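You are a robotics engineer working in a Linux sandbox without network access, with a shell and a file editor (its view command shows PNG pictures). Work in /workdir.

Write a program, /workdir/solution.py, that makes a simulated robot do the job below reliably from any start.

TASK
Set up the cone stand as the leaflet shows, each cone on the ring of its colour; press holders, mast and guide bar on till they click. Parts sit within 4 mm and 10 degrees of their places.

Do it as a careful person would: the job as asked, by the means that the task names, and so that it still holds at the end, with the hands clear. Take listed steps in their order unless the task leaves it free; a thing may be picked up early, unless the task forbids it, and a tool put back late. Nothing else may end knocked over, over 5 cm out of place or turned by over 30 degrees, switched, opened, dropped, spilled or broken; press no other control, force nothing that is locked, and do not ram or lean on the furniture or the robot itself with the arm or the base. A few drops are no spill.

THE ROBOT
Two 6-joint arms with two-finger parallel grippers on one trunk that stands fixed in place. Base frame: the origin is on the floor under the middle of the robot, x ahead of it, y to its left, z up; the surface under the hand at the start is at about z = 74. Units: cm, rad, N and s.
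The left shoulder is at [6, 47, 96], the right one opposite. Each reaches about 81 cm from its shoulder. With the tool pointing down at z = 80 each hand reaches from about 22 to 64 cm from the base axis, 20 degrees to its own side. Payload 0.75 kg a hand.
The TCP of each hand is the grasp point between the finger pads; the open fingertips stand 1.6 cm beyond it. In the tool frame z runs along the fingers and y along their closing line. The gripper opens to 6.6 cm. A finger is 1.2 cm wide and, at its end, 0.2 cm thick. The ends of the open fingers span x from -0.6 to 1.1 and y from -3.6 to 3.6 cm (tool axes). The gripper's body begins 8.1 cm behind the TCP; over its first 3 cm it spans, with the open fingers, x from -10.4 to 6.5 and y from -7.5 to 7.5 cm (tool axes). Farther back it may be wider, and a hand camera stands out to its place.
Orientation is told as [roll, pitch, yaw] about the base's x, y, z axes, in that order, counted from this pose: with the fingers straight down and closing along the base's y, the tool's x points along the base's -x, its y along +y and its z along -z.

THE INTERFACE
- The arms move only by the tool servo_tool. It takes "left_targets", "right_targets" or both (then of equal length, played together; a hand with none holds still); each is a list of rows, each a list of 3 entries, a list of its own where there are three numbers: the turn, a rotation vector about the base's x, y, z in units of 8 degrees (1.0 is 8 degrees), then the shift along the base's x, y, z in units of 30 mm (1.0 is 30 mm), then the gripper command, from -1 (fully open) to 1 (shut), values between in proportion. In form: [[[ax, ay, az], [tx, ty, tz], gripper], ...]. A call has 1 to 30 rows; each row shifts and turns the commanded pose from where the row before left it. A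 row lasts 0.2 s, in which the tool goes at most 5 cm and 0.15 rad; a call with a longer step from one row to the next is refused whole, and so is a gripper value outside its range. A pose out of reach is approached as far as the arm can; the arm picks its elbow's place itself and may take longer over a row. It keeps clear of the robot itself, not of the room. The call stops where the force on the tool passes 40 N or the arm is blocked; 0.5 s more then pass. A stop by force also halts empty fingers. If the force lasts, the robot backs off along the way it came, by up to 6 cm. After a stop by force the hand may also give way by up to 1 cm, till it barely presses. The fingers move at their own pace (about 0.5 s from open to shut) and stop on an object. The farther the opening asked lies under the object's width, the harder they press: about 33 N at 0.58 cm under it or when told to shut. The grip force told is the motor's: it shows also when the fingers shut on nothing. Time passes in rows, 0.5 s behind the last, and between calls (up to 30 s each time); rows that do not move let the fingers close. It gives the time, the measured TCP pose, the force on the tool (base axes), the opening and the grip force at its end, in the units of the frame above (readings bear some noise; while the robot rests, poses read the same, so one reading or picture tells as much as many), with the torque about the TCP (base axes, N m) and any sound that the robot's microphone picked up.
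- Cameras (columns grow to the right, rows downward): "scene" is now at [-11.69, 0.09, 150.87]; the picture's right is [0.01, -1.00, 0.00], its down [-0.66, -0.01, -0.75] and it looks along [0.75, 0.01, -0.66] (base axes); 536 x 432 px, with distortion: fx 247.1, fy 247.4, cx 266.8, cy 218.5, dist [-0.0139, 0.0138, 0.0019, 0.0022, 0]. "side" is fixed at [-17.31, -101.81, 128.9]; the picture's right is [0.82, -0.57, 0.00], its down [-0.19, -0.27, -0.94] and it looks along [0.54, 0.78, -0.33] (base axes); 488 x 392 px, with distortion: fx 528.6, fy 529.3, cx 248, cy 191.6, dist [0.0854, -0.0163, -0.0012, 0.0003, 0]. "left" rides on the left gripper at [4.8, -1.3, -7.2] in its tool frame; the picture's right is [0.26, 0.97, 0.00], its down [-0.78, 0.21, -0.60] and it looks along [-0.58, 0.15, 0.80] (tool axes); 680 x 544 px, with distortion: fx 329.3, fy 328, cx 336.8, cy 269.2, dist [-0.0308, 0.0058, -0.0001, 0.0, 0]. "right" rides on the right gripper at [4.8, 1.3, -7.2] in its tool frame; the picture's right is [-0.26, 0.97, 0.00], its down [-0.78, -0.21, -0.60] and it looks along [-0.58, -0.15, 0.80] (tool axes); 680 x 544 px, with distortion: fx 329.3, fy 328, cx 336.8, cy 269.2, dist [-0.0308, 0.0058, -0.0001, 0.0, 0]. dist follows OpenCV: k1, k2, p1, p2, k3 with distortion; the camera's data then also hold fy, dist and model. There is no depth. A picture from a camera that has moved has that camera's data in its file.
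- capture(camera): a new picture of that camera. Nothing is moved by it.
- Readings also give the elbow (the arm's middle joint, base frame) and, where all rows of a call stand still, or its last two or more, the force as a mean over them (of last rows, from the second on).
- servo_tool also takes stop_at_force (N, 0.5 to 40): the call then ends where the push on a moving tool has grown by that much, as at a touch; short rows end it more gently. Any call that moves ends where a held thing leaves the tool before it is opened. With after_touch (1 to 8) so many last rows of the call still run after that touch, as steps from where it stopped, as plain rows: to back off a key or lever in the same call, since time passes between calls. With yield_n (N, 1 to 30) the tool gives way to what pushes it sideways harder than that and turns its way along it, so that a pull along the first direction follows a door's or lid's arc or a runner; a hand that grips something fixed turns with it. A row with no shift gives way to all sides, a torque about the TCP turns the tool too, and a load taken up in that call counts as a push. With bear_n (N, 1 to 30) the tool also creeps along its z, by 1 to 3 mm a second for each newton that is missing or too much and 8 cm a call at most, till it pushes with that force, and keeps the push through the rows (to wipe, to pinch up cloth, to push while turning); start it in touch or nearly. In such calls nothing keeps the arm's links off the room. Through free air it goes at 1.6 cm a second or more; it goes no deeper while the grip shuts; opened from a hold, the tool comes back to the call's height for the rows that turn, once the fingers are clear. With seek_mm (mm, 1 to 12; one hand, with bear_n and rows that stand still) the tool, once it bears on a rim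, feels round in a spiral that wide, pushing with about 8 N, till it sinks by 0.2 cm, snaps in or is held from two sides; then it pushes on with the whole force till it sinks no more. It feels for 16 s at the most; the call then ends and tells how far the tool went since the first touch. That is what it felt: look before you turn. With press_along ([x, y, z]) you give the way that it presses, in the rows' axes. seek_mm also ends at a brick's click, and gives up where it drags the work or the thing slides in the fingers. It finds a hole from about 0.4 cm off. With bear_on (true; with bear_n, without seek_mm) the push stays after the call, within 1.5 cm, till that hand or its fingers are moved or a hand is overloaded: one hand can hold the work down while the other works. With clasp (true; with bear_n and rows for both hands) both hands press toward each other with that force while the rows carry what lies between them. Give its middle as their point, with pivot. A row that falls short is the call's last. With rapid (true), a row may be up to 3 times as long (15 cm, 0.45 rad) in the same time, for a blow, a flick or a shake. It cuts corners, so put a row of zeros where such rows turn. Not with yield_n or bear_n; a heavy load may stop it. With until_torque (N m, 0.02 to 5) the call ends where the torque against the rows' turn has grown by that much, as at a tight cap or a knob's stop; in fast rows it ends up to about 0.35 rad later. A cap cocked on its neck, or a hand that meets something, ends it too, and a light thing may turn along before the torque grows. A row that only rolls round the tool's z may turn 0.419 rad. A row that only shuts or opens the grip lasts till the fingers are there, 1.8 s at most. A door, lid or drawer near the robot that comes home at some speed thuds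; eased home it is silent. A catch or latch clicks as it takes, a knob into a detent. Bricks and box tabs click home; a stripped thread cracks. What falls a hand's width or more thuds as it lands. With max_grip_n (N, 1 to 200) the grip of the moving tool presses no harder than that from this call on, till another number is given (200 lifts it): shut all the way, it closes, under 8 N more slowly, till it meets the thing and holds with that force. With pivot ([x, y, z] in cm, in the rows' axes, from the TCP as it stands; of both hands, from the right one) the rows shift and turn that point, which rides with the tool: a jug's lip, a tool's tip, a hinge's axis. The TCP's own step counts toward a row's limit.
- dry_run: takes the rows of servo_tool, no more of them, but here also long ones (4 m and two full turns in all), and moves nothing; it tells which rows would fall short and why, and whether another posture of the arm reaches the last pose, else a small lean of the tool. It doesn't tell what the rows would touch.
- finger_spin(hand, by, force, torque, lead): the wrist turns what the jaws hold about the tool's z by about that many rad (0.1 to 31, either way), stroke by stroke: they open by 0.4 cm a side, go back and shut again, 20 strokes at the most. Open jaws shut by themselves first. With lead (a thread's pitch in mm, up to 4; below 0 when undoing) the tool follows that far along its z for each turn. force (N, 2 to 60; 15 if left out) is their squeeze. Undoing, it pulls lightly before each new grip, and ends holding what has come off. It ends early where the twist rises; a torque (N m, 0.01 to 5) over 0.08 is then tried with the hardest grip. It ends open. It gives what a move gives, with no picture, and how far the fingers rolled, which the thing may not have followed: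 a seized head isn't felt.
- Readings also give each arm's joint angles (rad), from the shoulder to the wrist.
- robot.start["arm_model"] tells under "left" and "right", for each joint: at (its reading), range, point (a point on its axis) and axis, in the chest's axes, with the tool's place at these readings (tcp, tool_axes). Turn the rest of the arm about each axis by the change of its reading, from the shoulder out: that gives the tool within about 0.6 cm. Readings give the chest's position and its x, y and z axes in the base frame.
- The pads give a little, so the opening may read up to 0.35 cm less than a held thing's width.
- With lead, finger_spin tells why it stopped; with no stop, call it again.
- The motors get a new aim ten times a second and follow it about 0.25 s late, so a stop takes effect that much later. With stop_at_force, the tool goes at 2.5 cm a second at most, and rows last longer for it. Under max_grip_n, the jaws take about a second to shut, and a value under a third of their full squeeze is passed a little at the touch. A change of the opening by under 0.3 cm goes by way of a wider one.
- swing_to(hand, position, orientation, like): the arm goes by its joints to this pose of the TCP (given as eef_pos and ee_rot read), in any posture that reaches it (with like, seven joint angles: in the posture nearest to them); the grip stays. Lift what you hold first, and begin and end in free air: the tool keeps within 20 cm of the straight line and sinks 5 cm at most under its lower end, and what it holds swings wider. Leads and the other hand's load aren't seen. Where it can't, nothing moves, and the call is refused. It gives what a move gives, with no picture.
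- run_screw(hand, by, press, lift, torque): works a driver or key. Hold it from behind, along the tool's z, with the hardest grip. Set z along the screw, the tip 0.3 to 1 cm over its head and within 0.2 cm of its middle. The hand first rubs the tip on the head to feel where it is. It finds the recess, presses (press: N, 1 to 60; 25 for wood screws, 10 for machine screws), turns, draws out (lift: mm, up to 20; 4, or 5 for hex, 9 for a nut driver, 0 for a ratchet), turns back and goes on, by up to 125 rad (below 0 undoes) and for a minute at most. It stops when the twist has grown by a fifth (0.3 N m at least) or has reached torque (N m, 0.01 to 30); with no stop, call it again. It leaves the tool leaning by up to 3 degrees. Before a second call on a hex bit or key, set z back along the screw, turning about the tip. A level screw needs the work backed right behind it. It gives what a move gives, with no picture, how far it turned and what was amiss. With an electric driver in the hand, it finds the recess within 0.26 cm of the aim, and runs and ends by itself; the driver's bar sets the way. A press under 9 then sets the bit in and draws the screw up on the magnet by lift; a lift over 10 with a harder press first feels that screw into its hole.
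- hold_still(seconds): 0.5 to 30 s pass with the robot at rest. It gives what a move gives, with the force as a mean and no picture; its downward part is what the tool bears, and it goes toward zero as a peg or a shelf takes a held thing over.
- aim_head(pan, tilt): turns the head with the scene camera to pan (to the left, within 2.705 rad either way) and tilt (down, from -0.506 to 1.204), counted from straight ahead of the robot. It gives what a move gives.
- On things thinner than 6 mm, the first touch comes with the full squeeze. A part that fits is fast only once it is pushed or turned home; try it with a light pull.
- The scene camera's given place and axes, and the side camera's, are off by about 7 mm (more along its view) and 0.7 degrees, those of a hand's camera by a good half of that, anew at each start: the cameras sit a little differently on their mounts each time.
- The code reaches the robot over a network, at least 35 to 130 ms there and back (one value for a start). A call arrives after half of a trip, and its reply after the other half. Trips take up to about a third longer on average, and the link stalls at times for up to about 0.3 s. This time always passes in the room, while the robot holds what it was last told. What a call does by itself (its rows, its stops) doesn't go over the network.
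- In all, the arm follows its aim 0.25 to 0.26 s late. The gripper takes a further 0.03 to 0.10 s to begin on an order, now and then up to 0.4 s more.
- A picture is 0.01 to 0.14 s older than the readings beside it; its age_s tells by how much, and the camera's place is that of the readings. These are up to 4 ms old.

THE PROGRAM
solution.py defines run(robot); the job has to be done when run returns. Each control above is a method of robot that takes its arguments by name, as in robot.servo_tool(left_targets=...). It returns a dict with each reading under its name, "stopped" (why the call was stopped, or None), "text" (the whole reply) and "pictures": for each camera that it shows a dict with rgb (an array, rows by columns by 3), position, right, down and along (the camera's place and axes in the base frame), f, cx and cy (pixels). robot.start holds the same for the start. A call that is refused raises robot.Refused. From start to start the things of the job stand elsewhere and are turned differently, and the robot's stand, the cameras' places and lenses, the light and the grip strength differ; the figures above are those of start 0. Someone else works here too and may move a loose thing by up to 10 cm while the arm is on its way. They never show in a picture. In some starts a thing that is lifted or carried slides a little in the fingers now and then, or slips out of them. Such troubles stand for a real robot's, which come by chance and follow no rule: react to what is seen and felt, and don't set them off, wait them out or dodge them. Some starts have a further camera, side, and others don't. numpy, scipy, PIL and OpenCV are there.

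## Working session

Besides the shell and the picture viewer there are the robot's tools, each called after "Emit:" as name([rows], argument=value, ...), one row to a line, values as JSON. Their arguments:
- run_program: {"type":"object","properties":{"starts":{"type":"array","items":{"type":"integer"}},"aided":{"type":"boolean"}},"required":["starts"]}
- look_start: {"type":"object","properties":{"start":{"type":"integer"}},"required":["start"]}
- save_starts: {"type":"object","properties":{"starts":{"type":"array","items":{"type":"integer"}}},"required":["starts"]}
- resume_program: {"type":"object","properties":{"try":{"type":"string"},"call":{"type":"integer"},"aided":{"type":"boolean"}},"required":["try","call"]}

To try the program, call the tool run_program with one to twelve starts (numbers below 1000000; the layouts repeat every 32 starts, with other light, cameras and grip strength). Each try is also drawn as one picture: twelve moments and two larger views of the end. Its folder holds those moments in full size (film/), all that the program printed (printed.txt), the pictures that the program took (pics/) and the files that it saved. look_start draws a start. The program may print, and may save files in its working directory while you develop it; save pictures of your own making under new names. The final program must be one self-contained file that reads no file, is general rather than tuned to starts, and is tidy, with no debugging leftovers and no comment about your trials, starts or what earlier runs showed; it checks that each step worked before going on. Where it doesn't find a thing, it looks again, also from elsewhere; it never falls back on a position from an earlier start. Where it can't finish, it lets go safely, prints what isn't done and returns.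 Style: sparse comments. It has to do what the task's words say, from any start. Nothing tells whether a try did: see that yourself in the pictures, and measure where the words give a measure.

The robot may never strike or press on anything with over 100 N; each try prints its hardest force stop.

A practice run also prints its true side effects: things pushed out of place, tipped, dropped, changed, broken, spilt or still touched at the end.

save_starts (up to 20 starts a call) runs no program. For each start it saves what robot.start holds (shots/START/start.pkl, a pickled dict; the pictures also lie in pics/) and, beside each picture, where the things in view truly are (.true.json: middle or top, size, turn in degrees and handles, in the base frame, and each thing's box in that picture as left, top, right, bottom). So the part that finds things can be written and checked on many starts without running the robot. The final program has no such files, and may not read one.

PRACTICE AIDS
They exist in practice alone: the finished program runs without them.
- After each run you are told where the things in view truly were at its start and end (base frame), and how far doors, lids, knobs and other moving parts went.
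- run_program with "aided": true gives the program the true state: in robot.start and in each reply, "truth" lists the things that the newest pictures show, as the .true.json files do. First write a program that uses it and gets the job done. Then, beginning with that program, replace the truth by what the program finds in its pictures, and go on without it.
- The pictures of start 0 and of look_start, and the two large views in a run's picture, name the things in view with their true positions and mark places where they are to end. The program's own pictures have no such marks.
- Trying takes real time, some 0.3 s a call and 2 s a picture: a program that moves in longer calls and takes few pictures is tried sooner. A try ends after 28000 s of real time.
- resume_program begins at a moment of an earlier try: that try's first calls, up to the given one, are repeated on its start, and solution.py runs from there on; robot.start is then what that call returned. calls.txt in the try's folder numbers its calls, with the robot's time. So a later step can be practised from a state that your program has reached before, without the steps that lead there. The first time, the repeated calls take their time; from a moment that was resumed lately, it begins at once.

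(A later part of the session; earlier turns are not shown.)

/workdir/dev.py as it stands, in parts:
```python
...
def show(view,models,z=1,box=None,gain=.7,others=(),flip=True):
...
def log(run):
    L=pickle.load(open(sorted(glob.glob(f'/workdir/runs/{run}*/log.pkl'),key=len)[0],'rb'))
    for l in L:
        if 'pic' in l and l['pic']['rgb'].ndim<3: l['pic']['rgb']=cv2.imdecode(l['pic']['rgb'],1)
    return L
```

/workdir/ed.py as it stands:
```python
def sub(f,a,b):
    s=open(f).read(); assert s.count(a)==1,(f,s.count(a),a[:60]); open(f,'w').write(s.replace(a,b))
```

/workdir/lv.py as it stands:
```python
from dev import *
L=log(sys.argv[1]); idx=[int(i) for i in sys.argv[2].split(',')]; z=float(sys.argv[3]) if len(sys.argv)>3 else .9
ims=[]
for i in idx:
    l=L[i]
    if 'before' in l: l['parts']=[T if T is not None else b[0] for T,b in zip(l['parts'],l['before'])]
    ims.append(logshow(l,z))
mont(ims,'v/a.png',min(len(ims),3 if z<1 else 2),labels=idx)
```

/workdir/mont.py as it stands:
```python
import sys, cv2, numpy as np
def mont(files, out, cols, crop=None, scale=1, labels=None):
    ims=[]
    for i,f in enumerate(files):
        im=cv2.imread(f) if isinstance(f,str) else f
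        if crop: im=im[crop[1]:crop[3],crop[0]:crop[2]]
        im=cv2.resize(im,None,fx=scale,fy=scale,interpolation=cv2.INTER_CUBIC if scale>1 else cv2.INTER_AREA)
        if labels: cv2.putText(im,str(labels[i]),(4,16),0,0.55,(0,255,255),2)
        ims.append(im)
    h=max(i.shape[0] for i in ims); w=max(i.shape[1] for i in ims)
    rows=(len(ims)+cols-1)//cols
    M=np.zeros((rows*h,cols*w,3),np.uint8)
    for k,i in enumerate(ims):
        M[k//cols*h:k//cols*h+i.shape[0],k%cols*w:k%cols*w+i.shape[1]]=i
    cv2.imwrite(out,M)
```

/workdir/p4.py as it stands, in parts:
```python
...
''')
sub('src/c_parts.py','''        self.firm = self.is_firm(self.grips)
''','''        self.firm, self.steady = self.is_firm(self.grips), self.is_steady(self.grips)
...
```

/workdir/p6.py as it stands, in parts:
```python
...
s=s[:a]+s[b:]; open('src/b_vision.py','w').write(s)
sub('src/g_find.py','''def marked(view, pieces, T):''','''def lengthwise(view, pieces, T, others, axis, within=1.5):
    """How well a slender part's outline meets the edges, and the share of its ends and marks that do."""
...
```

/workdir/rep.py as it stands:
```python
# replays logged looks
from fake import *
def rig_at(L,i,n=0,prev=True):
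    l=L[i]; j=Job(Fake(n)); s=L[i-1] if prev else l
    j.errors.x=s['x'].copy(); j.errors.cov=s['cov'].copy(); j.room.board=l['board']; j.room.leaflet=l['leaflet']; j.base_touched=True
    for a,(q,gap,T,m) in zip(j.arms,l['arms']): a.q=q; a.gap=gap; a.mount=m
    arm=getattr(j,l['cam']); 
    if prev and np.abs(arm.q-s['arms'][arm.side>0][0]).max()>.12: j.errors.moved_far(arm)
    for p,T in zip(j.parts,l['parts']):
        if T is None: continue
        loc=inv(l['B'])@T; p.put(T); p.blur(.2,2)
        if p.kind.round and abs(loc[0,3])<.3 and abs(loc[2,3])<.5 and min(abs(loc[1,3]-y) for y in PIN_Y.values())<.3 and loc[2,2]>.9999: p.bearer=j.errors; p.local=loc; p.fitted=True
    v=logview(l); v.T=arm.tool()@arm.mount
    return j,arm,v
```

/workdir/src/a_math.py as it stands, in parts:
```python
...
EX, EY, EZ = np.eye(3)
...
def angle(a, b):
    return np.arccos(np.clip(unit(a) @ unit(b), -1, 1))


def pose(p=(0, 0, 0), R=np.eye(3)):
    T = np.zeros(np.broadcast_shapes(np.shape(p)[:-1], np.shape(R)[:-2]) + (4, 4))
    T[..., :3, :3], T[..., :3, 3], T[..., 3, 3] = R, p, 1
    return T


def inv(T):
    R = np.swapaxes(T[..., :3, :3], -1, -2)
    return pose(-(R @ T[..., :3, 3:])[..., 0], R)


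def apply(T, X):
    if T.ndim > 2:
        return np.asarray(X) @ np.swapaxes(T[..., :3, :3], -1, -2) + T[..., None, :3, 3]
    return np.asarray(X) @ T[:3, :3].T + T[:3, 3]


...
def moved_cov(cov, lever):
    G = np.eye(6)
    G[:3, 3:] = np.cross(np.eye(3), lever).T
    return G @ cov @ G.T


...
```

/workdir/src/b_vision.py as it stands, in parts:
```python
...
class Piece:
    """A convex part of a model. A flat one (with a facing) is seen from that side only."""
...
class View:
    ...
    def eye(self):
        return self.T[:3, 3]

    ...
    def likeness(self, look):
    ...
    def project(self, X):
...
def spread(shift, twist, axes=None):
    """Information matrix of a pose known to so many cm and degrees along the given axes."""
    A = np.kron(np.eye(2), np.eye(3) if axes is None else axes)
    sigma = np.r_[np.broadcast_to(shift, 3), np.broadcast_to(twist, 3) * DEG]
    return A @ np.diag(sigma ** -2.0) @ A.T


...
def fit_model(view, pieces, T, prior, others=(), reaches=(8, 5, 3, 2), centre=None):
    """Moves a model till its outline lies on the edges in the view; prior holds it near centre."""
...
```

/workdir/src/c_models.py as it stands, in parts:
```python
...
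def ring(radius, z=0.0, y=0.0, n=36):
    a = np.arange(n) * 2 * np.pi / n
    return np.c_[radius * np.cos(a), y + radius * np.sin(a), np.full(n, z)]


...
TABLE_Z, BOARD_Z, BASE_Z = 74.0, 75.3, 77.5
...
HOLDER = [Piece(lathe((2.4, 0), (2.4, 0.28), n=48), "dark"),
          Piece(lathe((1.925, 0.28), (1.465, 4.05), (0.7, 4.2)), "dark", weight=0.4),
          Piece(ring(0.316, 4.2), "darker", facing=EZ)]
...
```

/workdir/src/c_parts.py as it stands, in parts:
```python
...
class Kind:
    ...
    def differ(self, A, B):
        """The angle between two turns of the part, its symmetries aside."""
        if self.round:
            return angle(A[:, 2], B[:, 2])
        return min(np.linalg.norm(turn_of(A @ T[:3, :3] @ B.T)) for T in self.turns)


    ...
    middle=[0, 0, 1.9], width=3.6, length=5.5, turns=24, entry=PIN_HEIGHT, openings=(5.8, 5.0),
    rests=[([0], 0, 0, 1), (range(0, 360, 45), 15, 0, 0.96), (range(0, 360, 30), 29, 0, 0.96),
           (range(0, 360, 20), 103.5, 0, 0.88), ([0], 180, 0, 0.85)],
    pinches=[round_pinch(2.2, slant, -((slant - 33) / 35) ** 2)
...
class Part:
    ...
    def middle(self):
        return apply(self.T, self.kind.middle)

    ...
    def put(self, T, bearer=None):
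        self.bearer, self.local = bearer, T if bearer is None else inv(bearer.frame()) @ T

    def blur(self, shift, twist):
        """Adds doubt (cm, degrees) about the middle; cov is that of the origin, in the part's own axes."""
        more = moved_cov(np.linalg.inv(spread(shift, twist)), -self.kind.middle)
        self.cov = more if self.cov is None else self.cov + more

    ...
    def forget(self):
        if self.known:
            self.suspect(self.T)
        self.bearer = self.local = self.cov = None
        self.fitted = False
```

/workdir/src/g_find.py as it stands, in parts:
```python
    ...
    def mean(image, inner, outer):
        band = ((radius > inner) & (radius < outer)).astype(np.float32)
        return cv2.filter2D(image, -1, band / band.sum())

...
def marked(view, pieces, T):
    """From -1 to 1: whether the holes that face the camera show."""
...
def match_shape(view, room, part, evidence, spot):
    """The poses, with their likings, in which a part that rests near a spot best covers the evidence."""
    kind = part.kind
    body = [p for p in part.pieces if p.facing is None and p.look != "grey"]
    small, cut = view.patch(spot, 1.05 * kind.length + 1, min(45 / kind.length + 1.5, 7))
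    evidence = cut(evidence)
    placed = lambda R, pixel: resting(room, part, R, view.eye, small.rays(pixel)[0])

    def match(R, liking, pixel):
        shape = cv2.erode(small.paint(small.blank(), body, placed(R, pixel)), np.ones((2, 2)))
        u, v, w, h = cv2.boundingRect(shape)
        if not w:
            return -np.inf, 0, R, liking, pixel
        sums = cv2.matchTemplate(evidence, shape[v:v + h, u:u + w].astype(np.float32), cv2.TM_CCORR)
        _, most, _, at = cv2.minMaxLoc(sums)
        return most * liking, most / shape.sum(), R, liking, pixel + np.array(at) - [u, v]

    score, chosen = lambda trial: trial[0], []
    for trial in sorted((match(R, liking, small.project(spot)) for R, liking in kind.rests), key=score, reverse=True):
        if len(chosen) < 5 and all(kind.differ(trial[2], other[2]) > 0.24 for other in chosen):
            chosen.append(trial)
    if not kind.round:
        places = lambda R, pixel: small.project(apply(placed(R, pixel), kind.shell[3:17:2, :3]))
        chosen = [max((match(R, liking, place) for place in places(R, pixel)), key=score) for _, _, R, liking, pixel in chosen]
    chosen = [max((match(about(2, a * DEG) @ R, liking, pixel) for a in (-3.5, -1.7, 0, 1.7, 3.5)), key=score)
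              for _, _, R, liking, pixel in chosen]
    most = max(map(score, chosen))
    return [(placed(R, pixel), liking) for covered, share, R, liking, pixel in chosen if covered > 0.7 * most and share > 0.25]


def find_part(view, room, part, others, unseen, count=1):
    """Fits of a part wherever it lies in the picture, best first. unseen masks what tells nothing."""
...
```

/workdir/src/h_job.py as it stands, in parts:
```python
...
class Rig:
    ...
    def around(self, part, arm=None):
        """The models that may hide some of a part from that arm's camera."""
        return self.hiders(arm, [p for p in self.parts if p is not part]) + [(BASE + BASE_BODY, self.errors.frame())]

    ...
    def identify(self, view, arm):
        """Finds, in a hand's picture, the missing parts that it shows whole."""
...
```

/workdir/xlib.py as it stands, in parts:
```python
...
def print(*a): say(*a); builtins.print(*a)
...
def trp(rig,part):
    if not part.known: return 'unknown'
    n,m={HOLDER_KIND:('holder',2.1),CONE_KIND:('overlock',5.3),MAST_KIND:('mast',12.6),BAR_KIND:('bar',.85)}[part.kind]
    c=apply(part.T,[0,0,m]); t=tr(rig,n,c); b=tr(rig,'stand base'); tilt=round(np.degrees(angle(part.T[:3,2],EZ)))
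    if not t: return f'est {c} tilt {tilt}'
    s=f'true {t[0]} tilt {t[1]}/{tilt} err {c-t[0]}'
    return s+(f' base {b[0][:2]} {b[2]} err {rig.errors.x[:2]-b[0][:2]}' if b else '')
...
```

```bash
cd /workdir && cat src/b_vision.py
```

```text
# ---------------------------------------------------------------- pictures and edge fitting

COLOURS = ("yellow", "green", "red", "blue")
EDGE_BIAS, MIRROR_BIAS = 0.35, 1.5


class Piece:
    """A convex part of a model. A flat one (with a facing) is seen from that side only."""

    def __init__(self, points, look, around=None, facing=None, weight=1.0, edges=True):
        self.points = np.asarray(points, float)
        self.look, self.around, self.facing = look, around, facing
        self.weight, self.edges, self.shiny = weight, edges, look in ("steel", "mirror")
        self.planes = None
        if facing is None:
            self.planes = np.unique(ConvexHull(self.points).equations.round(5), axis=0)

    def moved(self, T, trust):
        other = copy.copy(self)
        other.points, other.weight = apply(T, self.points), trust * self.weight
        if self.facing is None:
            other.planes = self.planes @ inv(T)
        else:
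            other.facing = T[:3, :3] @ self.facing
        return other

    def hides(self, eye, X, margin=0.0, beyond=-0.12):
        """Whether the sight lines from eye to X (and so much farther) pass through the piece."""
        d = X - eye
        length = np.linalg.norm(d, axis=1)
        start = self.planes[:, :3] @ eye + self.planes[:, 3] - margin
        rate = (d / length[:, None]) @ self.planes[:, :3].T
        t = -start / np.where(np.abs(rate) < 1e-9, 1e-9, rate)
        enter = np.where(rate < 0, t, -np.inf).max(1)
        leave = np.where(rate >= 0, t, np.inf).min(1)
        return (enter < leave) & (enter < length + beyond) & (leave > 0)


class View:
    """A picture with its camera; T (columns: right, down, along) is the camera's pose."""

    def __init__(self, pic, gain=1.0):
        u, _, v = np.linalg.svd(np.array([pic["right"], pic["down"], pic["along"]], float).T)
        self.read = pose(pic["position"], u @ v)
        self.T = self.read
        self.K = np.array([[pic["f"], 0, pic["cx"]], [0, pic.get("fy", pic["f"]), pic["cy"]], [0, 0, 1.0]])
        self.dist = np.array(pic.get("dist", [0] * 5), float)
        self.gain = gain
        self.rgb = cv2.GaussianBlur((np.asarray(pic["rgb"]) * gain).astype(np.float32), (0, 0), 0.6)
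        self.height, self.width = self.rgb.shape[:2]
        self.blocked = self.blank()
        self.maps = {}

    @property
    def eye(self):
        return self.T[:3, 3]

    def regained(self, gain):
        other = copy.copy(self)
        other.rgb, other.gain, other.maps = (self.rgb * gain / self.gain).astype(np.float32), gain, {}
        return other

    def likeness(self, look):
        if not self.maps:
            log = np.log(self.rgb + 6)
            u, v = log[..., 0] - log[..., 1], log[..., 2] - log[..., 1]
            value = self.rgb.max(2)
            level, tint = np.log(value + 8), np.maximum(np.abs(u), np.abs(v))
            neutral = soft(u - v, 0.44, 0.26) * soft(tint, 0.34, 0.22)
            dull = soft(0.48 - (u - v) + 0.55 * (5.2 - level), 0.2, 0.45)
            self.maps = {
                "yellow": soft(-v, 0.55, 0.74) * soft(u, 0.5, 0.38) * soft(u, -0.15, -0.05) * soft(-v - u, 0.3, 0.45),
                "green": soft(np.minimum(-u, -v), 0.04, 0.18),
                "red": soft(u, 0.42, 0.65) * soft(u + v, 0.05, 0.3),
                "blue": soft(np.minimum(v, v - u - 0.15), 0.08, 0.22),
                "level": level,
                "grey": neutral,
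                "dark": np.maximum(dull * soft(tint, 0.4, 0.28) * soft(value, 175, 135), soft(value, 50, 30)),
                "steel": np.maximum(soft(u - v, 0.42, 0.28), soft(value, 135, 100)) * soft(tint, 0.45, 0.33),
                "black": soft(value, 95, 55),
                "white": neutral * soft(value, 90, 150),
                "odd": np.maximum(np.maximum(dull, soft(u - v, 0.34, 0.2)), soft(u - v, 0.8, 1) * soft(value, 70, 100)),
            }
        return self.maps[look]

    def project(self, X):
        C = (np.asarray(X) - self.eye) @ self.T[:3, :3]
        z = np.maximum(C[..., 2], 0.05)
        x, y = C[..., 0] / z, C[..., 1] / z
        r = np.minimum(x * x + y * y, 2.5)
        k1, k2, p1, p2, k3 = self.dist
        g = 1 + r * (k1 + r * (k2 + r * k3))
        cx, cy = np.clip(x, -1.6, 1.6), np.clip(y, -1.6, 1.6)
        x, y = x * g + 2 * p1 * cx * cy + p2 * (r + 2 * cx * cx), y * g + p1 * (r + 2 * cy * cy) + 2 * p2 * cx * cy
        return np.stack([self.K[0, 0] * x + self.K[0, 2], self.K[1, 1] * y + self.K[1, 2]], -1)

    def depth(self, X):
        return (np.asarray(X) - self.eye) @ self.T[:3, 2]

    def rays(self, uv):
        n = cv2.undistortPoints(np.asarray(uv, float).reshape(-1, 1, 2), self.K, self.dist).reshape(-1, 2)
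        return np.c_[n, np.ones(len(n))] @ self.T[:3, :3].T

    def at_height(self, uv, z):
        r = self.rays(uv)
        return self.eye + r * ((z - self.eye[2]) / np.minimum(r[:, 2], -1e-3))[:, None]

    def open_at(self, uv, border=3):
        u, v = np.round(uv[..., 0]).astype(int), np.round(uv[..., 1]).astype(int)
        inside = (u >= border) & (u < self.width - border) & (v >= border) & (v < self.height - border)
        return inside & (self.blocked[v.clip(0, self.height - 1), u.clip(0, self.width - 1)] == 0)

    def patch(self, point, half, scale):
        """A view of what lies within half (cm) round a point, at scale pixels a cm, and a way to cut maps to it."""
        zoom, size = scale * self.depth(point) / self.K[0, 0], int(2 * half * scale)
        A = np.r_[np.c_[zoom * np.eye(2), size / 2 - zoom * self.project(point)], [[0, 0, 1]]]
        small = copy.copy(self)
        small.K, small.width, small.height = A @ self.K, size, size
        return small, lambda image: cv2.warpAffine(cv2.GaussianBlur(image, (0, 0), 0.35 / zoom), A[:2], (size, size))

    def blank(self):
        return np.zeros((self.height, self.width), np.uint8)

    def paint(self, image, pieces, T, value=1):
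        for piece in pieces:
            X = apply(T, piece.points)
            X = X[self.depth(X) > 0.4]
            if len(X) > 2:
                hull = cv2.convexHull(self.project(X).clip(-2e4, 2e4).astype(np.float32))
                cv2.fillConvexPoly(image, np.round(hull * 16).astype(np.int32), value, cv2.LINE_8, 4)
        return image


def sample(image, uv):
    uv = uv.astype(np.float32)
    return cv2.remap(image, uv[..., 0], uv[..., 1], cv2.INTER_LINEAR, borderMode=cv2.BORDER_REPLICATE)


def in_sight(view, X, others):
    """Which points show in the picture, past the other models (pieces, pose)."""
    keep = view.open_at(view.project(X))
    for pieces, T in others:
        eye, local = apply(inv(T), view.eye), apply(inv(T), X)
        for piece in pieces:
            if piece.planes is not None and keep.any():
                keep[keep] = ~piece.hides(eye, local[keep], 0.15, 0.0)
    return keep


def outline(view, pieces, T, others=(), spacing=4.0):
    """Visible outline points of a model: (points in its frame, outward picture normals, piece numbers)."""
    eye = apply(inv(T), view.eye)
    points, normals, owners = [], [], []
    for k, piece in enumerate(pieces):
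        P = piece.points
        if not piece.edges or (piece.facing is not None and unit(eye - P.mean(0)) @ piece.facing < 0.12):
            continue
        C = apply(inv(view.T) @ T, P)
        if C[:, 2].min() < 0.5:
            continue
        order = cv2.convexHull((C[:, :2] / C[:, 2:] * 300).astype(np.float32), returnPoints=False)[:, 0]
        A, B = P[order], P[np.roll(order, -1)]
        step = view.project(apply(T, B)) - view.project(apply(T, A))
        ends = np.r_[0, np.cumsum(np.linalg.norm(step, axis=1) + 1e-6)]
        count = int(np.clip(ends[-1] / spacing, 8, 160))
        at = (np.arange(count) + 0.5) * ends[-1] / count
        i = np.searchsorted(ends, at) - 1
        points.append(A[i] + (B[i] - A[i]) * ((at - ends[i]) / (ends[i + 1] - ends[i]))[:, None])
        normals.append(unit(np.c_[step[i, 1], -step[i, 0]]))
        owners.append(np.full(count, k))
    if not points:
        return np.zeros((0, 3)), np.zeros((0, 2)), np.zeros(0, int)
    X, N, K = np.concatenate(points), np.concatenate(normals), np.concatenate(owners)
    keep = view.open_at(view.project(apply(T, X)))
    X, N, K = X[keep], N[keep], K[keep]
    for k, piece in enumerate(pieces):
        if piece.planes is not None and len(X):
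            same = np.array([p.look == piece.look and p.facing is None for p in pieces])[K]
            keep = (K == k) | ~piece.hides(eye, X, 0.02, np.where(same, 99.0, -0.25))
            X, N, K = X[keep], N[keep], K[keep]
    keep = in_sight(view, apply(T, X), others)
    return X[keep], N[keep], K[keep]


def edge_gate(view, pieces, K, inner, outer):
    """How well the picture inside and outside an edge has the looks that the pieces ask for."""
    gate = np.ones(inner.shape[:-1], np.float32)
    for look, around in {(pieces[k].look, pieces[k].around) for k in np.unique(K)}:
        rows = np.array([(p.look, p.around) == (look, around) for p in pieces])[K]
        inside = lambda name: sample(view.likeness(name), inner[rows])
        outside = lambda name: sample(view.likeness(name), outer[rows])
        if look in ("darker", "lighter"):
            g = soft((outside("level") - inside("level")) * (1 if look == "darker" else -1), 0.05, 0.35)
        elif look == "dark":
            g = soft(outside("level") - inside("level"), -0.15, 0.25) * (0.65 + 0.35 * inside("dark")) \
                * (1 - 0.6 * outside("dark"))
        elif look == "mirror":
            g = 0.25 + 0.75 * soft(outside("level") - inside("level"), 0.02, 0.2)
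        elif look == "steel":
            g = 0.5 + 0.5 * (inside("grey") - outside("grey"))
        elif look in COLOURS and not around:
            # Thread turns pale toward its outline.
            deeper = sample(view.likeness(look), 3 * inner[rows] - 2 * outer[rows])
            g = np.maximum(inside(look), 0.6 * deeper * inside("steel")) * (1 - 0.85 * outside(look))
        else:
            g = inside(look) * (1 if around else 1 - 0.85 * outside(look))
        gate[rows] = g * outside(around) if around else g
    return gate


def find_edges(view, pieces, K, uv, N, reach):
    """Offsets (px) along the normals to the best edges, and how good these are."""
    s = np.arange(-reach - 1.5, reach + 1.6, 0.5)
    line = uv[:, None] + N[:, None] * s[None, :, None]
    colour = sample(view.rgb, line)
    slope = np.linalg.norm(colour[:, 4:] - colour[:, :-4], axis=2)
    left, mid, right = slope[:, :-2], slope[:, 1:-1], slope[:, 2:]
    line, s = line[:, 3:-3], s[3:-3]
    gate = edge_gate(view, pieces, K, line - 2.2 * N[:, None], line + 2.2 * N[:, None])
    quality = gate * mid / (mid + 14) * ((mid >= left) & (mid > right)) * view.open_at(line)
    best = (quality * (1 - 0.45 * (s / (reach + 0.5)) ** 2)).argmax(1)
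    rows = np.arange(len(uv))
    a, b, c = left[rows, best], mid[rows, best], right[rows, best]
    return s[best] + 0.25 * np.clip((a - c) / np.minimum(a - 2 * b + c, -1e-6), -1, 1), quality[rows, best]


def best_shift(view, pieces, T, others, reach):
    """Searches the picture round the expected outline; gives T moved across the line of sight."""
    X, N, K = outline(view, pieces, T, others, 6.0)
    if len(X) < 8:
        return T
    X, N, K = (a[::1 + len(K) // 160] for a in (X, N, K))
    uv = view.project(apply(T, X))
    stride = 2.0 if reach < 26 else 3.0
    s = np.arange(-reach, reach + 0.1, stride)
    shifts = np.stack(np.meshgrid(s, s), -1).reshape(-1, 2)
    at = uv[:, None] + shifts[None]
    gate = edge_gate(view, pieces, K, at - 3 * N[:, None], at + 3 * N[:, None]) * view.open_at(at)
    shift = shifts[(gate.mean(0) * (1 - 0.2 * (shifts ** 2).sum(1) / reach ** 2)).argmax()]
    middle = apply(T, X.mean(0))
    centre = view.project(middle)
    a, b = view.rays([centre, centre + shift])
    return shifted(T, (unit(b) - unit(a)) * np.linalg.norm(middle - view.eye))


def spread(shift, twist, axes=None):
    """Information matrix of a pose known to so many cm and degrees along the given axes."""
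    A = np.kron(np.eye(2), np.eye(3) if axes is None else axes)
    sigma = np.r_[np.broadcast_to(shift, 3), np.broadcast_to(twist, 3) * DEG]
    return A @ np.diag(sigma ** -2.0) @ A.T


class Fit:
    """Pose T of a model, with the share (support) and number (count) of outline points that met an edge."""

    def __init__(self, T, info, support=0.0, count=0):
        self.T, self.info, self.support, self.count = T, info, support, count


def fit_model(view, pieces, T, prior, others=(), reaches=(8, 5, 3, 2), centre=None):
    """Moves a model till its outline lies on the edges in the view; prior holds it near centre."""
    centre = T if centre is None else centre
    weights, mirrors = np.array([p.weight for p in pieces]), np.array([p.shiny for p in pieces])
    for reach in reaches:
        X, N, K = outline(view, pieces, T, others)
        if len(X) < 6:
            return Fit(T, prior)
        uv = view.project(apply(T, X))
        offset, quality = find_edges(view, pieces, K, uv, N, reach)
        goal, weight = uv + N * offset[:, None], quality * (quality > 0.15) * weights[K]
        if np.count_nonzero(weight) < 6:
            return Fit(T, prior)
        # A picture's outlines may all show too wide or too narrow, and highlights do the same to each mirroring piece.
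        groups, member = np.unique(np.where(mirrors[K], K, -1), return_inverse=True)
        member, bias = np.eye(len(groups))[member], np.where(groups < 0, EDGE_BIAS, MIRROR_BIAS)
        for scale in np.array([0.6, 0.35, 0.25, 0.25]) * reach:
            W = apply(T, X)
            uv = view.project(W)
            miss = ((goal - uv) * N).sum(1)
            G = np.stack([((view.project(W + 0.01 * e) - uv) * N).sum(1) * 100 for e in np.eye(3)], 1)
            J, scale = np.c_[G, np.cross(W - T[:3, 3], G)], scale + mirrors[K]
            w = weight / (1 + (miss / scale) ** 2) ** 2 / np.maximum(scale, 0.7) ** 2
            lean, total = (J.T * w) @ member, w @ member + bias ** -2
            info = prior + (J.T * w) @ J - lean / total @ lean.T
            pull = -prior @ between(centre, T) + J.T @ (w * miss) - lean / total @ (w * miss @ member)
            T = nudge(T, np.linalg.solve(info, pull))
    met = (weight > 0) & (np.abs(miss) < 1.2 + mirrors[K])
    shares = [met[kind].mean() for kind in (mirrors[K], ~mirrors[K]) if kind.sum() >= min(20, len(K) / 2)]
    return Fit(T, info, np.mean(shares), int(met.sum()))


def search_model(view, pieces, T, prior, others, reach):
    """Like fit_model for a pose that may be off by reach pixels, and nearer or farther than thought."""
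    if reach <= 9:
        best = fit_model(view, pieces, T, prior, others, (7, 4, 2, 2))
        if best.support > 0.75:
            return best
    else:
        best = Fit(T, prior)
    X = outline(view, pieces, T, others)[0]
    sight = apply(T, X.mean(0)) - view.eye if len(X) else np.zeros(3)
    for scale in (0, -1, 1):
        start = shifted(T, sight * scale * np.clip(reach / 330, 0.03, 0.07))
        start = best_shift(view, pieces, start, others, max(reach, 10))
        fit = fit_model(view, pieces, start, prior, others, (14, 9, 6, 4, 2, 2), T)
        best = max(best, fit, key=lambda f: f.support)
        if best.support > 0.8:
            break
    return best
```

```bash
cd /workdir && cat > q1.py <<'EOF'
from rep import *
import dev
L=log('030_start10')
for i in (27,28,31,81):
    j,arm,v=rig_at(L,i,0,False)
    print(i,[ (k,p.middle.round(1)) for k,p in enumerate(j.parts[:4]) if p.known], v.gain)
    part=[h for h in j.holders if not h.known]
    if not part: continue
    part=part[0]
    unseen=j.unseen(v,arm,part.look)
    P=np.array([42.6,12.4,77.2]); uv=v.project(P).astype(int); print(' uv',uv,'dark',v.likeness('dark')[uv[1]-8:uv[1]+8,uv[0]-8:uv[0]+8].mean(),'unseen',unseen[uv[1]-8:uv[1]+8,uv[0]-8:uv[0]+8].mean(), v.rgb[uv[1]-8:uv[1]+8,uv[0]-8:uv[0]+8].mean((0,1)))
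    for f in find_part(v,j.room,part,j.around(part,arm),unseen,1): print('  fit',apply(f.T,part.kind.middle),f.support,f.count,np.degrees(angle(f.T[:3,2],EZ)))
    for T,lk in match_shape(v,j.room,part,(v.likeness('dark')*1.7-.7)*(unseen==0),P): print('   ms',apply(T,part.kind.middle),lk,np.degrees(angle(T[:3,2],EZ)))
EOF
python3 q1.py 2>&1 | tail -40
```

```text
27 [(0, array([ 47.9, -21.4,  79.4])), (1, array([ 52.5, -35.6,  78.1])), (3, array([28.1,  9.6, 77.2]))] [1.01 1.04 1.05]
 uv [478 120] dark 1.0 unseen 0.0 [55.83 52.65 51.11]
   ms [42.11 12.08 78.13] 0.96 28.999999999999996
   ms [41.79 12.91 78.13] 0.96 28.999999999999996
   ms [42.1  12.21 78.13] 0.96 28.999999999999996
   ms [41.84 12.14 78.13] 0.96 28.999999999999996
   ms [41.67 12.75 78.13] 0.96 28.999999999999996
28 [(0, array([ 48. , -21.4,  79.4])), (1, array([ 52.5, -35.6,  78.1])), (3, array([28.1,  9.6, 77.2]))] [1.01 1.04 1.05]
 uv [338 308] dark 1.0 unseen 0.0 [70.38 65.28 62.34]
  fit [42.92 12.85 77.7 ] 0.46153846153846156 24 15.347512919594932
   ms [42.33 12.92 77.2 ] 1 0.0
   ms [42.95 12.31 78.13] 0.96 28.999999999999996
   ms [43.2  12.44 78.13] 0.96 28.999999999999996
   ms [42.21 12.7  77.76] 0.96 14.999999999999996
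   ms [43.06 13.   78.13] 0.96 28.999999999999996
31 [(0, array([ 48. , -21.4,  79.4])), (1, array([ 52.5, -35.6,  78.1])), (3, array([28.4,  9.8, 77.4]))] [1.01 1.04 1.05]
 uv [553 193] dark 0.99914634 unseen 0.0 [61.36 55.1  51.06]
  fit [42.84 13.48 78.1 ] 0.4791666666666667 23 26.42980782049193
   ms [43.14 13.74 78.13] 0.96 28.999999999999996
   ms [43.14 13.74 78.13] 0.96 28.999999999999996
   ms [42.44 13.92 78.13] 0.96 28.999999999999996
   ms [42.77 13.93 78.13] 0.96 28.999999999999996
   ms [42.19 14.05 78.13] 0.96 28.999999999999996
81 [(0, array([ 48. , -21.4,  79.4])), (1, array([ 53. , -36.2,  77.7])), (3, array([28.2,  9.8, 77.3]))] [1.01 1.04 1.05]
 uv [522 180] dark 0.9981233 unseen 0.0 [80.21 76.05 74.25]
  fit [42.44 12.86 77.71] 0.45614035087719296 26 15.530162970331476
   ms [42.3 12.7 77.2] 1 0.0
   ms [42.1  12.65 77.76] 0.96 14.999999999999996
   ms [42.58 12.88 77.76] 0.96 14.999999999999996
   ms [42.72 12.36 78.13] 0.96 28.999999999999996
   ms [41.78 12.66 78.13] 0.96 28.999999999999996
```

```bash
cd /workdir && cat rp3.py | cut -c1-260; python3 - <<'EOF' 2>&1 | tail -8
from dev import *
L=log('030_start10'); l=L[28]
for t in l['truth'][:14]: print({k:t[k] for k in t if k in('name','centre','tilt','yaw')})
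EOF
```

```text
# forgets the loose mast and bar in each logged look and lets identify find them again
from rep import *
import os
bad=tot=0
for d in sorted(glob.glob('runs/0[12]*/log.pkl')):
    run=d.split('/')[1]
    if int(run[:3])<int(sys.argv[1]) or int(run[:3])>int(sys.argv[2]): continue
    L=log(run); out=[]
    for i,l in enumerate(L[:int(sys.argv[3])]):
        if l['tool'] is None or l.get('board') is None or not l['truth']: continue
        j,arm,v=rig_at(L,i,0,False); j.mast.forget(); j.bar.forget()
        for p in j.cones+j.holders:
            if not p.known: p.put(pose([0,200,0])); p.blur(1,1)
        j.identify(v,arm)
        for p,name,mid in ((j.mast,'mast',12.6),(j.bar,'bar',.85)):
            t=[t for t in l['truth'] if name in t['name']]
            if p.known and (not t or t[0]['centre'][2]<78):
                e=np.linalg.norm(apply(p.T,[0,0,mid])-t[0]['centre']) if t else 99; tilt=abs(np.degrees(angle(p.T[:3,2],EZ))-t[0]['tilt']) if t else 0
                tot+=1; wrong=e>2.3 or tilt>30; bad+=wrong; out.append(f'{i}{name[0]}'+(f'!({e:.1f},{tilt:.0f})' if wrong else ''))
    print(run,' '.join(out),flush=True)
print(bad,tot)
{'name': 'cone holder', 'centre': [42.6, 12.4, 77.2], 'yaw': -140.0, 'tilt': 103}
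{'name': 'cone holder', 'centre': [53.1, -35.7, 77.2], 'yaw': 155.0, 'tilt': 103}
{'name': 'cone holder', 'centre': [48.0, -21.5, 79.7], 'yaw': 115.0, 'tilt': 0}
{'name': 'stand mast', 'centre': [37.5, -9.4, 76.6], 'yaw': -120.0, 'tilt': 90}
{'name': 'guide bar', 'centre': [31.7, -9.5, 76.3], 'yaw': -90.0, 'tilt': 0}
{'name': 'stand base', 'centre': [48.0, -9.5, 78.3], 'yaw': -90.0, 'tilt': 0}
{'name': 'cone stand board', 'centre': [42.5, -9.5, 75.3], 'yaw': -90.0, 'tilt': 0}
{'name': 'cone stand leaflet', 'centre': [74.2, -5.6, 87.3], 'yaw': -96.0, 'tilt': 0}
```

```bash
cd /workdir && cp -r src src_old10 && cat > rp8.py <<'EOF'
# forgets loose round parts in logged looks and lets identify find them again; usage: glob stride
from rep import *
from collections import Counter
C=Counter(); t0=time.time(); n=0
for d in sorted(sum((glob.glob(f'runs/{g}*/log.pkl') for g in sys.argv[1].split(',')),[])):
    run=d.split('/')[1]; L=log(run); out=[]
    for i,l in enumerate(L):
        if l['tool'] is None or l.get('board') is None or not l['truth'] or l['gap']<6: continue
        tr=[t for t in l['truth'] if 'holder' in t['name'] or 'overlock' in t['name']]
        lying=[t for t in tr if t['tilt']>60 and t['centre'][2]<79]
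        if not (lying and i%int(sys.argv[2])==0 or i<8 and i%2): continue
        j,arm,v=rig_at(L,i,0,False); n+=1
        old=[p for p in j.holders+j.cones if p.loose and p.middle[2]<82 or not p.known]
        for p in old: p.forget()
        for p in (j.mast,j.bar):
            if not p.known: p.put(pose([0,200,0])); p.blur(1,1)
        j.identify(v,arm)
        for p in old:
            if not p.known: continue
            name,mid=('holder',2.1) if p in j.holders else ('overlock',5.3); c=apply(p.T,[0,0,mid])
            ts=[t for t in tr if name in t['name']]
            t=min(ts,key=lambda t:np.linalg.norm(c-t['centre'])) if ts else None
            e=np.linalg.norm(c-t['centre']) if t else 99; tilt=np.degrees(angle(p.T[:3,2],EZ))
            wrong=e>2.5 or abs(tilt-t['tilt'])>14
            C[name,'lying' if t and e<4 and t['tilt']>60 else 'up','wrong' if wrong else 'ok']+=1
            if wrong: out.append(f"{i}{name[0]}({e:.1f},{tilt:.0f}/{t and t['tilt']})")
    print(run,' '.join(out),flush=True)
print(n,'looks',f'{time.time()-t0:.0f}s'); [print(k,C[k]) for k in sorted(C)]
EOF
timeout 560 python3 rp8.py 030 2 2>&1 | tail -20 | cut -c1-300
```

```text
030_start10 34h(1.6,27/103) 46h(1.6,27/103)
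030_start14 
030_start17 42h(1.1,108/180) 54h(0.5,109/180) 66h(1.5,108/180) 78h(1.5,108/180) 90h(1.1,109/180)
030_start2 
030_start28 
030_start3 
030_start6 
030_start9 
156 looks 86s
('holder', 'lying', 'ok') 6
('holder', 'lying', 'wrong') 7
('holder', 'up', 'ok') 55
('overlock', 'lying', 'ok') 14
('overlock', 'up', 'ok') 85
```

```bash
cd /workdir && python3 - <<'EOF'
from ed import sub
sub('src/g_find.py','''        if len(chosen) < 5 and all(kind.differ(trial[2], other[2]) > 0.24 for other in chosen):
            chosen.append(trial)
''','''        alike = sum(abs(trial[2][2, 2] - other[2][2, 2]) < 0.02 for other in chosen)
        if (len(chosen) < 5 or alike < 3) and all(kind.differ(trial[2], other[2]) > 0.24 for other in chosen):
            chosen.append(trial)
''')
EOF
timeout 560 python3 rp8.py 030 2 2>&1 | tail -20 | cut -c1-300; python3 lv.py 030_start17 42,54,66 0.9
```

```text
030_start10 34h(1.6,27/103) 46h(1.6,27/103) 76h(0.8,17/103)
030_start14 
030_start17 42h(1.1,107/180)
030_start2 
030_start28 
030_start3 
030_start6 
030_start9 
156 looks 116s
('holder', 'lying', 'ok') 19
('holder', 'lying', 'wrong') 4
('holder', 'up', 'ok') 56
('overlock', 'lying', 'ok') 14
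('overlock', 'up', 'ok') 85
```

```bash
cd /workdir && cat > q2.py <<'EOF'
from rep import *
ims=[]
for a in sys.argv[1].split(','):
    run,i=a.split(':'); L=log(run); i=int(i); l=L[i]
    j,arm,v=rig_at(L,i,0,False)
    old=[p for p in j.holders if p.loose or not p.known]
    for p in old: p.forget()
    part=old[0]; unseen=j.unseen(v,arm,'dark')
    for t in l['truth']:
        if 'holder' in t['name'] and t['tilt']>60:
            P=np.array(t['centre']); print(a,t['centre'],t['tilt'])
            fits=[]
            for T,lk in match_shape(v,j.room,part,(v.likeness('dark')*1.7-.7)*(unseen==0),P):
                cov = moved_cov(np.linalg.inv(spread((1, 1, 0.4), 7)), -T[:3, :3] @ part.kind.middle)
                f=fit_model(v,part.pieces,T,np.linalg.inv(cov),j.around(part,arm),(np.clip(v.K[0,0]/(v.eye[2]-BOARD_Z),4,14),5,3,2,2))
                print('   ms',apply(T,part.kind.middle),lk,round(np.degrees(angle(T[:3,2],EZ))),'->',apply(f.T,[0,0,2.1]),round(np.degrees(angle(f.T[:3,2],EZ))),round(f.support,2),f.count,round(marked(v,part.pieces,f.T),2))
                fits.append(f)
            if fits:
                f=max(fits,key=lambda f:f.support)
                ims+=[show(v,[],3,(P,130,110)),show(v,[(HOLDER,f.T)],3,(P,130,110))]
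mont(ims,'v/a.png',4)
EOF
python3 q2.py 030_start10:34,030_start10:76,030_start17:42,030_start17:54 2>&1 | tail -70; grep -n "HOLDER =" -A12 src/c_models.py
```

```text
030_start10:34 [42.6, 12.4, 77.2] 103
   ms [41.53 11.74 78.13] 0.96 29 -> [41.56 11.8  78.33] 27 0.77 17 0.0
   ms [41.61 11.63 78.13] 0.96 29 -> [41.68 11.71 78.32] 29 0.7 16 0.0
   ms [41.53 11.74 78.13] 0.96 29 -> [41.55 12.02 78.38] 29 0.48 11 0.0
   ms [41.97 12.58 77.76] 0.96 15 -> [42.22 12.75 78.05] 17 0.86 19 0.0
   ms [42.18 13.01 77.2 ] 1 0 -> [42.73 13.19 77.48] 2 0.45 13 0.0
   ms [41.62 11.81 77.76] 0.96 15 -> [41.73 11.96 77.99] 16 0.48 12 0.0
   ms [42.4  12.53 77.26] 0.88 104 -> [42.74 12.98 77.31] 104 0.59 13 0.0
   ms [41.79 11.57 77.76] 0.96 15 -> [42.44 11.57 77.98] 15 0.42 14 0.0
   ms [42.   12.68 77.26] 0.88 104 -> [42.09 12.88 77.23] 103 0.52 12 0.0
   ms [41.54 12.49 77.26] 0.88 104 -> [41.88 13.02 77.36] 105 0.43 10 0.0
030_start10:34 [53.1, -35.7, 77.2] 103
   ms [ 52.17 -36.14  78.13] 0.96 29 -> [ 52.08 -36.07  78.33] 27 0.53 23 1.0
   ms [ 52.17 -35.84  78.13] 0.96 29 -> [ 51.9  -35.8   78.31] 30 0.46 19 1.0
   ms [ 53.36 -35.74  77.2 ] 1 0 -> [ 53.43 -35.9   77.42] 1 0.32 15 -0.62
   ms [ 52.8  -35.82  77.76] 0.96 15 -> [ 53.28 -35.7   77.96] 18 0.44 19 1.0
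   ms [ 52.09 -36.03  78.13] 0.96 29 -> [ 52.13 -36.22  78.39] 27 0.56 24 1.0
   ms [ 53.22 -35.95  77.26] 0.88 104 -> [ 53.44 -35.9   77.24] 106 0.64 23 0.0
   ms [ 52.36 -35.72  77.26] 0.88 104 -> [ 52.31 -35.5   77.21] 101 0.43 15 0.0
   ms [ 52.8  -35.82  77.76] 0.96 15 -> [ 53.31 -35.56  78.03] 15 0.35 17 -1.0
   ms [ 52.71 -36.01  77.76] 0.96 15 -> [ 53.25 -35.88  78.  ] 16 0.36 15 1.0
   ms [ 52.36 -35.72  77.26] 0.88 104 -> [ 52.25 -35.72  77.18] 109 0.65 24 0.0
   ms [ 50.95 -35.82  77.6 ] 0.85 180 -> [ 50.58 -36.12  77.45] 176 0.35 14 0.0
030_start10:76 [42.6, 12.4, 77.2] 103
   ms [42.95 12.31 78.13] 0.96 29 -> [42.92 12.24 78.26] 28 0.38 20 1.0
   ms [42.46 12.99 77.2 ] 1 0 -> [42.22 13.   77.37] 5 0.45 24 1.0
   ms [43.18 13.05 78.13] 0.96 29 -> [43.39 13.34 78.23] 27 0.42 23 0.66
   ms [42.34 12.76 77.76] 0.96 15 -> [42.08 12.64 77.95] 16 0.44 24 0.92
   ms [43.32 12.49 78.13] 0.96 29 -> [43.25 12.34 78.34] 26 0.41 21 0.97
   ms [42.91 13.19 77.76] 0.96 15 -> [42.6  13.35 78.02] 15 0.32 18 -0.19
   ms [42.85 12.69 77.76] 0.96 15 -> [42.99 12.79 77.84] 18 0.54 28 0.92
   ms [43.21 12.58 77.6 ] 0.85 180 -> [43.03 12.6  77.44] 177 0.32 15 0.0
   ms [42.61 12.71 77.26] 0.88 104 -> [42.72 12.74 77.19] 103 0.56 29 0.0
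   ms [42.14 12.98 77.26] 0.88 104 -> [41.63 12.9  77.22] 104 0.49 23 0.0
   ms [42.14 12.98 77.26] 0.88 104 -> [41.75 13.23 77.19] 104 0.29 14 0.0
030_start10:76 [53.1, -35.7, 77.2] 103
030_start17:42 [45.1, 13.9, 77.4] 180
   ms [44.41 13.18 77.95] 0.88 104 -> [44.15 12.84 77.89] 108 0.72 36 -0.87
   ms [44.65 13.9  78.13] 0.96 29 -> [44.45 13.78 78.32] 30 0.4 19 -1.0
   ms [44.79 13.9  78.15] 0.96 29 -> [44.65 13.8  78.3 ] 32 0.33 16 -1.0
   ms [45.43 14.71 77.2 ] 1 0 -> [45.45 14.42 77.39] 1 0.34 15 -1.0
   ms [44.65 13.6  77.6 ] 0.85 180 -> [44.55 13.63 77.4 ] 179 0.92 36 0.0
   ms [44.64 13.73 78.13] 0.96 29 -> [44.45 13.8  78.31] 31 0.35 17 -1.0
   ms [44.9  14.18 77.76] 0.96 15 -> [44.67 14.09 77.91] 15 0.24 11 -1.0
   ms [45.03 13.86 77.26] 0.88 104 -> [44.77 13.77 77.18] 106 0.51 25 -0.31
   ms [45.04 14.03 77.76] 0.96 15 -> [44.98 14.04 77.94] 17 0.33 15 0.0
   ms [45.19 13.89 77.76] 0.96 15 -> [45.44 13.55 77.9 ] 14 0.27 12 -1.0
   ms [44.24 13.02 78.22] 0.88 104 -> [43.89 12.54 78.12] 105 0.69 34 0.48
030_start17:54 [45.1, 13.9, 77.4] 180
   ms [44.41 13.19 77.95] 0.88 104 -> [44.14 12.83 77.91] 108 0.63 31 -1.0
   ms [44.65 13.91 78.13] 0.96 29 -> [44.42 13.91 78.3 ] 32 0.47 22 -1.0
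   ms [44.79 13.91 78.15] 0.96 29 -> [44.93 13.59 78.26] 28 0.43 20 1.0
   ms [44.64 13.74 78.13] 0.96 29 -> [44.43 13.77 78.31] 31 0.44 21 -1.0
   ms [45.42 14.71 77.2 ] 1 0 -> [45.43 14.48 77.39] 1 0.26 11 -1.0
   ms [44.66 13.78 77.6 ] 0.85 180 -> [44.53 13.61 77.42] 179 0.95 39 0.0
   ms [44.74 14.15 77.76] 0.96 15 -> [44.6  14.03 77.94] 20 0.33 15 -1.0
   ms [44.32 12.54 79.02] 0.96 15 -> [44.56 12.26 79.28] 16 0.29 14 -1.0
   ms [45.04 14.04 77.76] 0.96 15 -> [44.87 14.13 77.97] 17 0.42 20 0.0
   ms [45.03 13.86 77.26] 0.88 104 -> [44.68 13.9  77.18] 110 0.66 31 -1.0
   ms [44.24 13.04 78.22] 0.88 104 -> [43.99 12.74 78.07] 109 0.67 33 -0.12
81:HOLDER = [Piece(lathe((2.4, 0), (2.4, 0.28), n=48), "dark"),
82-          Piece(lathe((1.925, 0.28), (1.465, 4.05), (0.7, 4.2)), "dark", weight=0.4),
83-          Piece(ring(0.316, 4.2), "darker", facing=EZ)]
84-
85-# Long parts come in lengths, so that those before the camera count while the rest lies behind it.
86-# The steel mast looks grey where it lies; upright, it mirrors the table.
87-MAST, UPRIGHT_MAST = (
88-    [Piece(block(both(0.4), both(0.6), (0, FOOT_LENGTH)), "dark"),
89-     Piece(lathe((0.8, FOOT_LENGTH), (0.8, 3.45), (0.6, 3.7)), "dark"),
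90-     Piece(block(both(0.25), both(0.375), (MAST_LENGTH - TIP_LENGTH, MAST_LENGTH)), look, weight=0.5)]
91-    + [Piece(lathe((0.5, z), (0.5, z + 4.1), n=24), look, weight=0.5) for z in 3.7 + 4.1 * np.arange(5)]
92-    for look in ("steel", "mirror"))
93-END_FOR_END = pose(MAST_LENGTH * EZ, about(1, np.pi))
```

View /workdir/v/a.png

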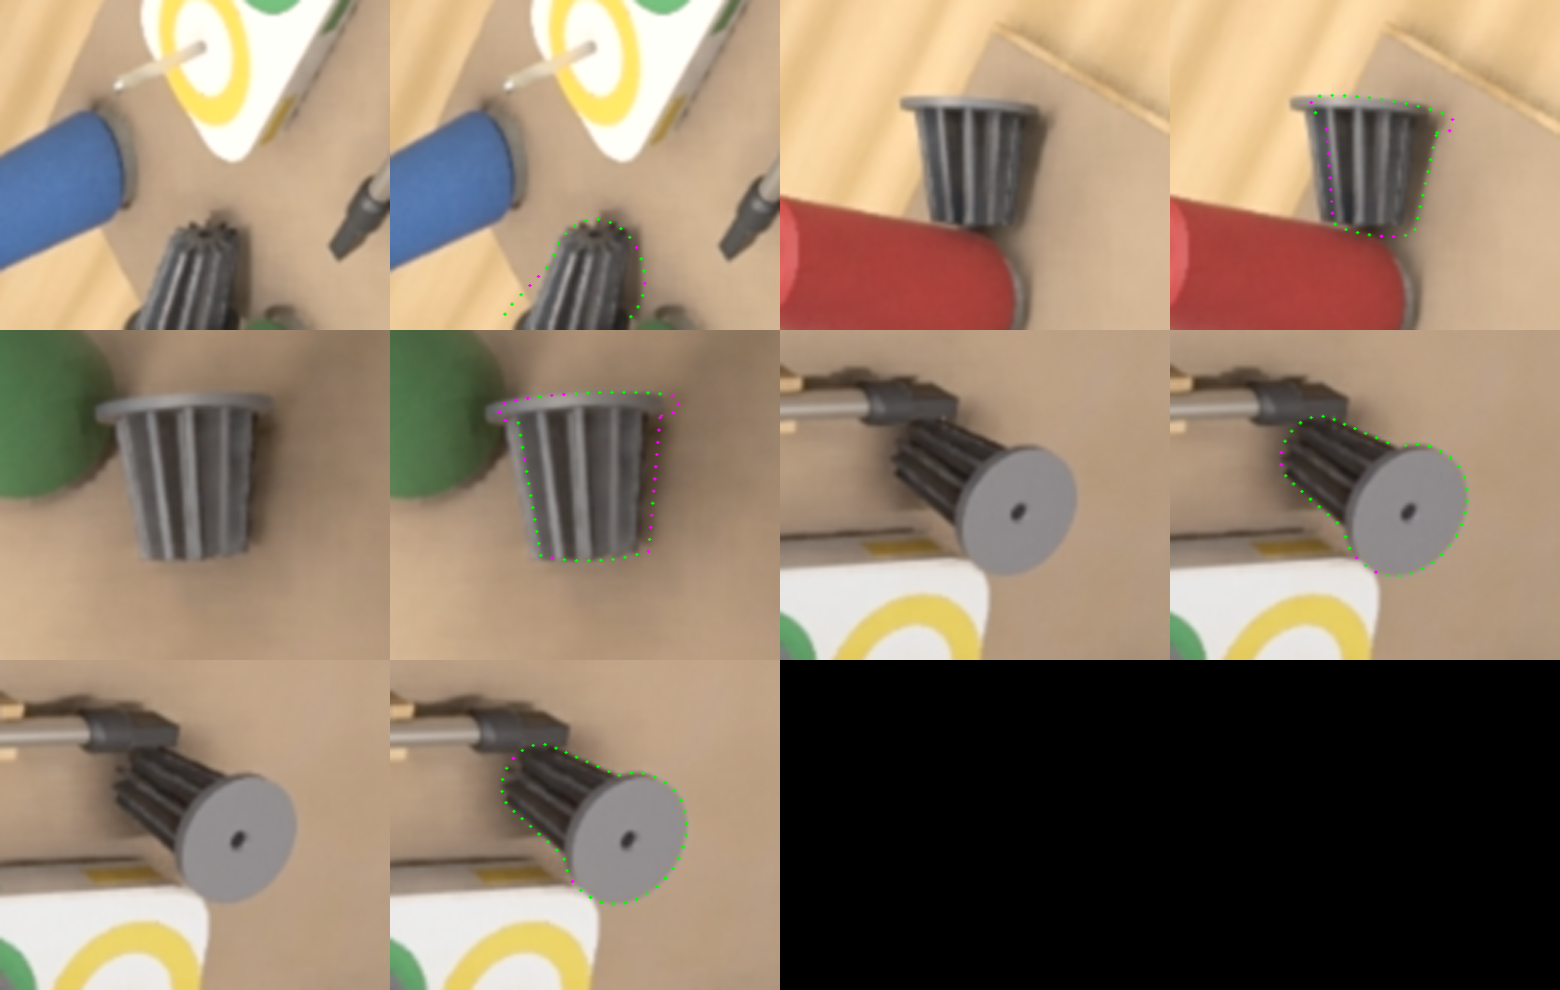

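```bash
cd /workdir && python3 - <<'EOF'
from ed import sub
sub('src/c_models.py','''          Piece(ring(0.316, 4.2), "darker", facing=EZ)]''','''          Piece(ring(0.316, 4.2), "darker", facing=EZ),
          Piece(ring(0.316, 0), "darker", facing=-EZ)]''')
sub('src/c_parts.py','''    rests=[([0], 0, 0, 1), (range(0, 360, 45), 15, 0, 0.96), (range(0, 360, 30), 29, 0, 0.96),
           (range(0, 360, 20), 103.5, 0, 0.88), ([0], 180, 0, 0.85)],''','''    rests=[([0], 0, 0, 1), (range(0, 360, 45), 15, 0, 0.9), (range(0, 360, 30), 29, 0, 0.88),
           (range(0, 360, 15), 103.5, 0, 0.96), ([0], 180, 0, 0.95)],''')
EOF
(timeout 560 python3 rp8.py 030 2 2>&1 | tail -20 | cut -c1-300) & (timeout 560 python3 rp8.py 02 2 2>&1 | grep -v "[0-9] $" | tail -20 | cut -c1-300) ; wait
```

```text
030_start10 46h(1.6,27/103) 76h(0.8,17/103)
030_start14 
030_start17 
030_start2 
030_start28 
030_start3 
030_start6 10h(1.2,8/29)
030_start9 
156 looks 128s
('holder', 'lying', 'ok') 21
('holder', 'lying', 'wrong') 2
('holder', 'up', 'ok') 55
('holder', 'up', 'wrong') 1
('overlock', 'lying', 'ok') 14
('overlock', 'up', 'ok') 85
025_start11 8h(13.2,14/0)
025_start24 3h(0.5,97/26)
027_start44 1h(0.7,16/31)
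028_start64 6h(0.7,6/31)
028_start88 3h(0.6,98/26)
029_start1 88h(2.8,2/0)
519 looks 462s
('holder', 'up', 'ok') 280
('holder', 'up', 'wrong') 6
('overlock', 'lying', 'ok') 51
('overlock', 'up', 'ok') 263
```

```bash
cd /workdir && python3 - <<'EOF'
from ed import sub
sub('src/c_parts.py','''    rests=[([0], 0, 0, 1), (range(0, 360, 45), 15, 0, 0.9), (range(0, 360, 30), 29, 0, 0.88),
           (range(0, 360, 15), 103.5, 0, 0.96), ([0], 180, 0, 0.95)],''','''    rests=[([0], 0, 0, 1), (range(0, 360, 45), 15, 0, 0.96), (range(0, 360, 30), 29, 0, 0.96),
           (range(0, 360, 15), 103.5, 0, 0.88), ([0], 180, 0, 0.92)],''')
EOF
(timeout 570 python3 rp8.py 030 2 2>&1 | grep -v "[0-9] $" | tail -20 | cut -c1-300) & (timeout 570 python3 rp8.py 02 2 2>&1 | grep -v "[0-9] $" | tail -20 | cut -c1-300) ; wait
```

```text
030_start10 34h(1.6,27/103) 46h(1.6,27/103) 76h(0.8,17/103)
156 looks 124s
('holder', 'lying', 'ok') 20
('holder', 'lying', 'wrong') 3
('holder', 'up', 'ok') 56
('overlock', 'lying', 'ok') 14
('overlock', 'up', 'ok') 85
022_start14 1h(2.6,31/0)
025_start11 8h(13.2,14/0)
025_start24 3h(0.5,97/26)
027_start44 1h(0.7,16/31)
028_start64 6h(1.5,12/31)
029_start1 88h(2.8,2/0)
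519 looks 444s
('holder', 'up', 'ok') 281
('holder', 'up', 'wrong') 6
('overlock', 'lying', 'ok') 51
('overlock', 'up', 'ok') 263
```

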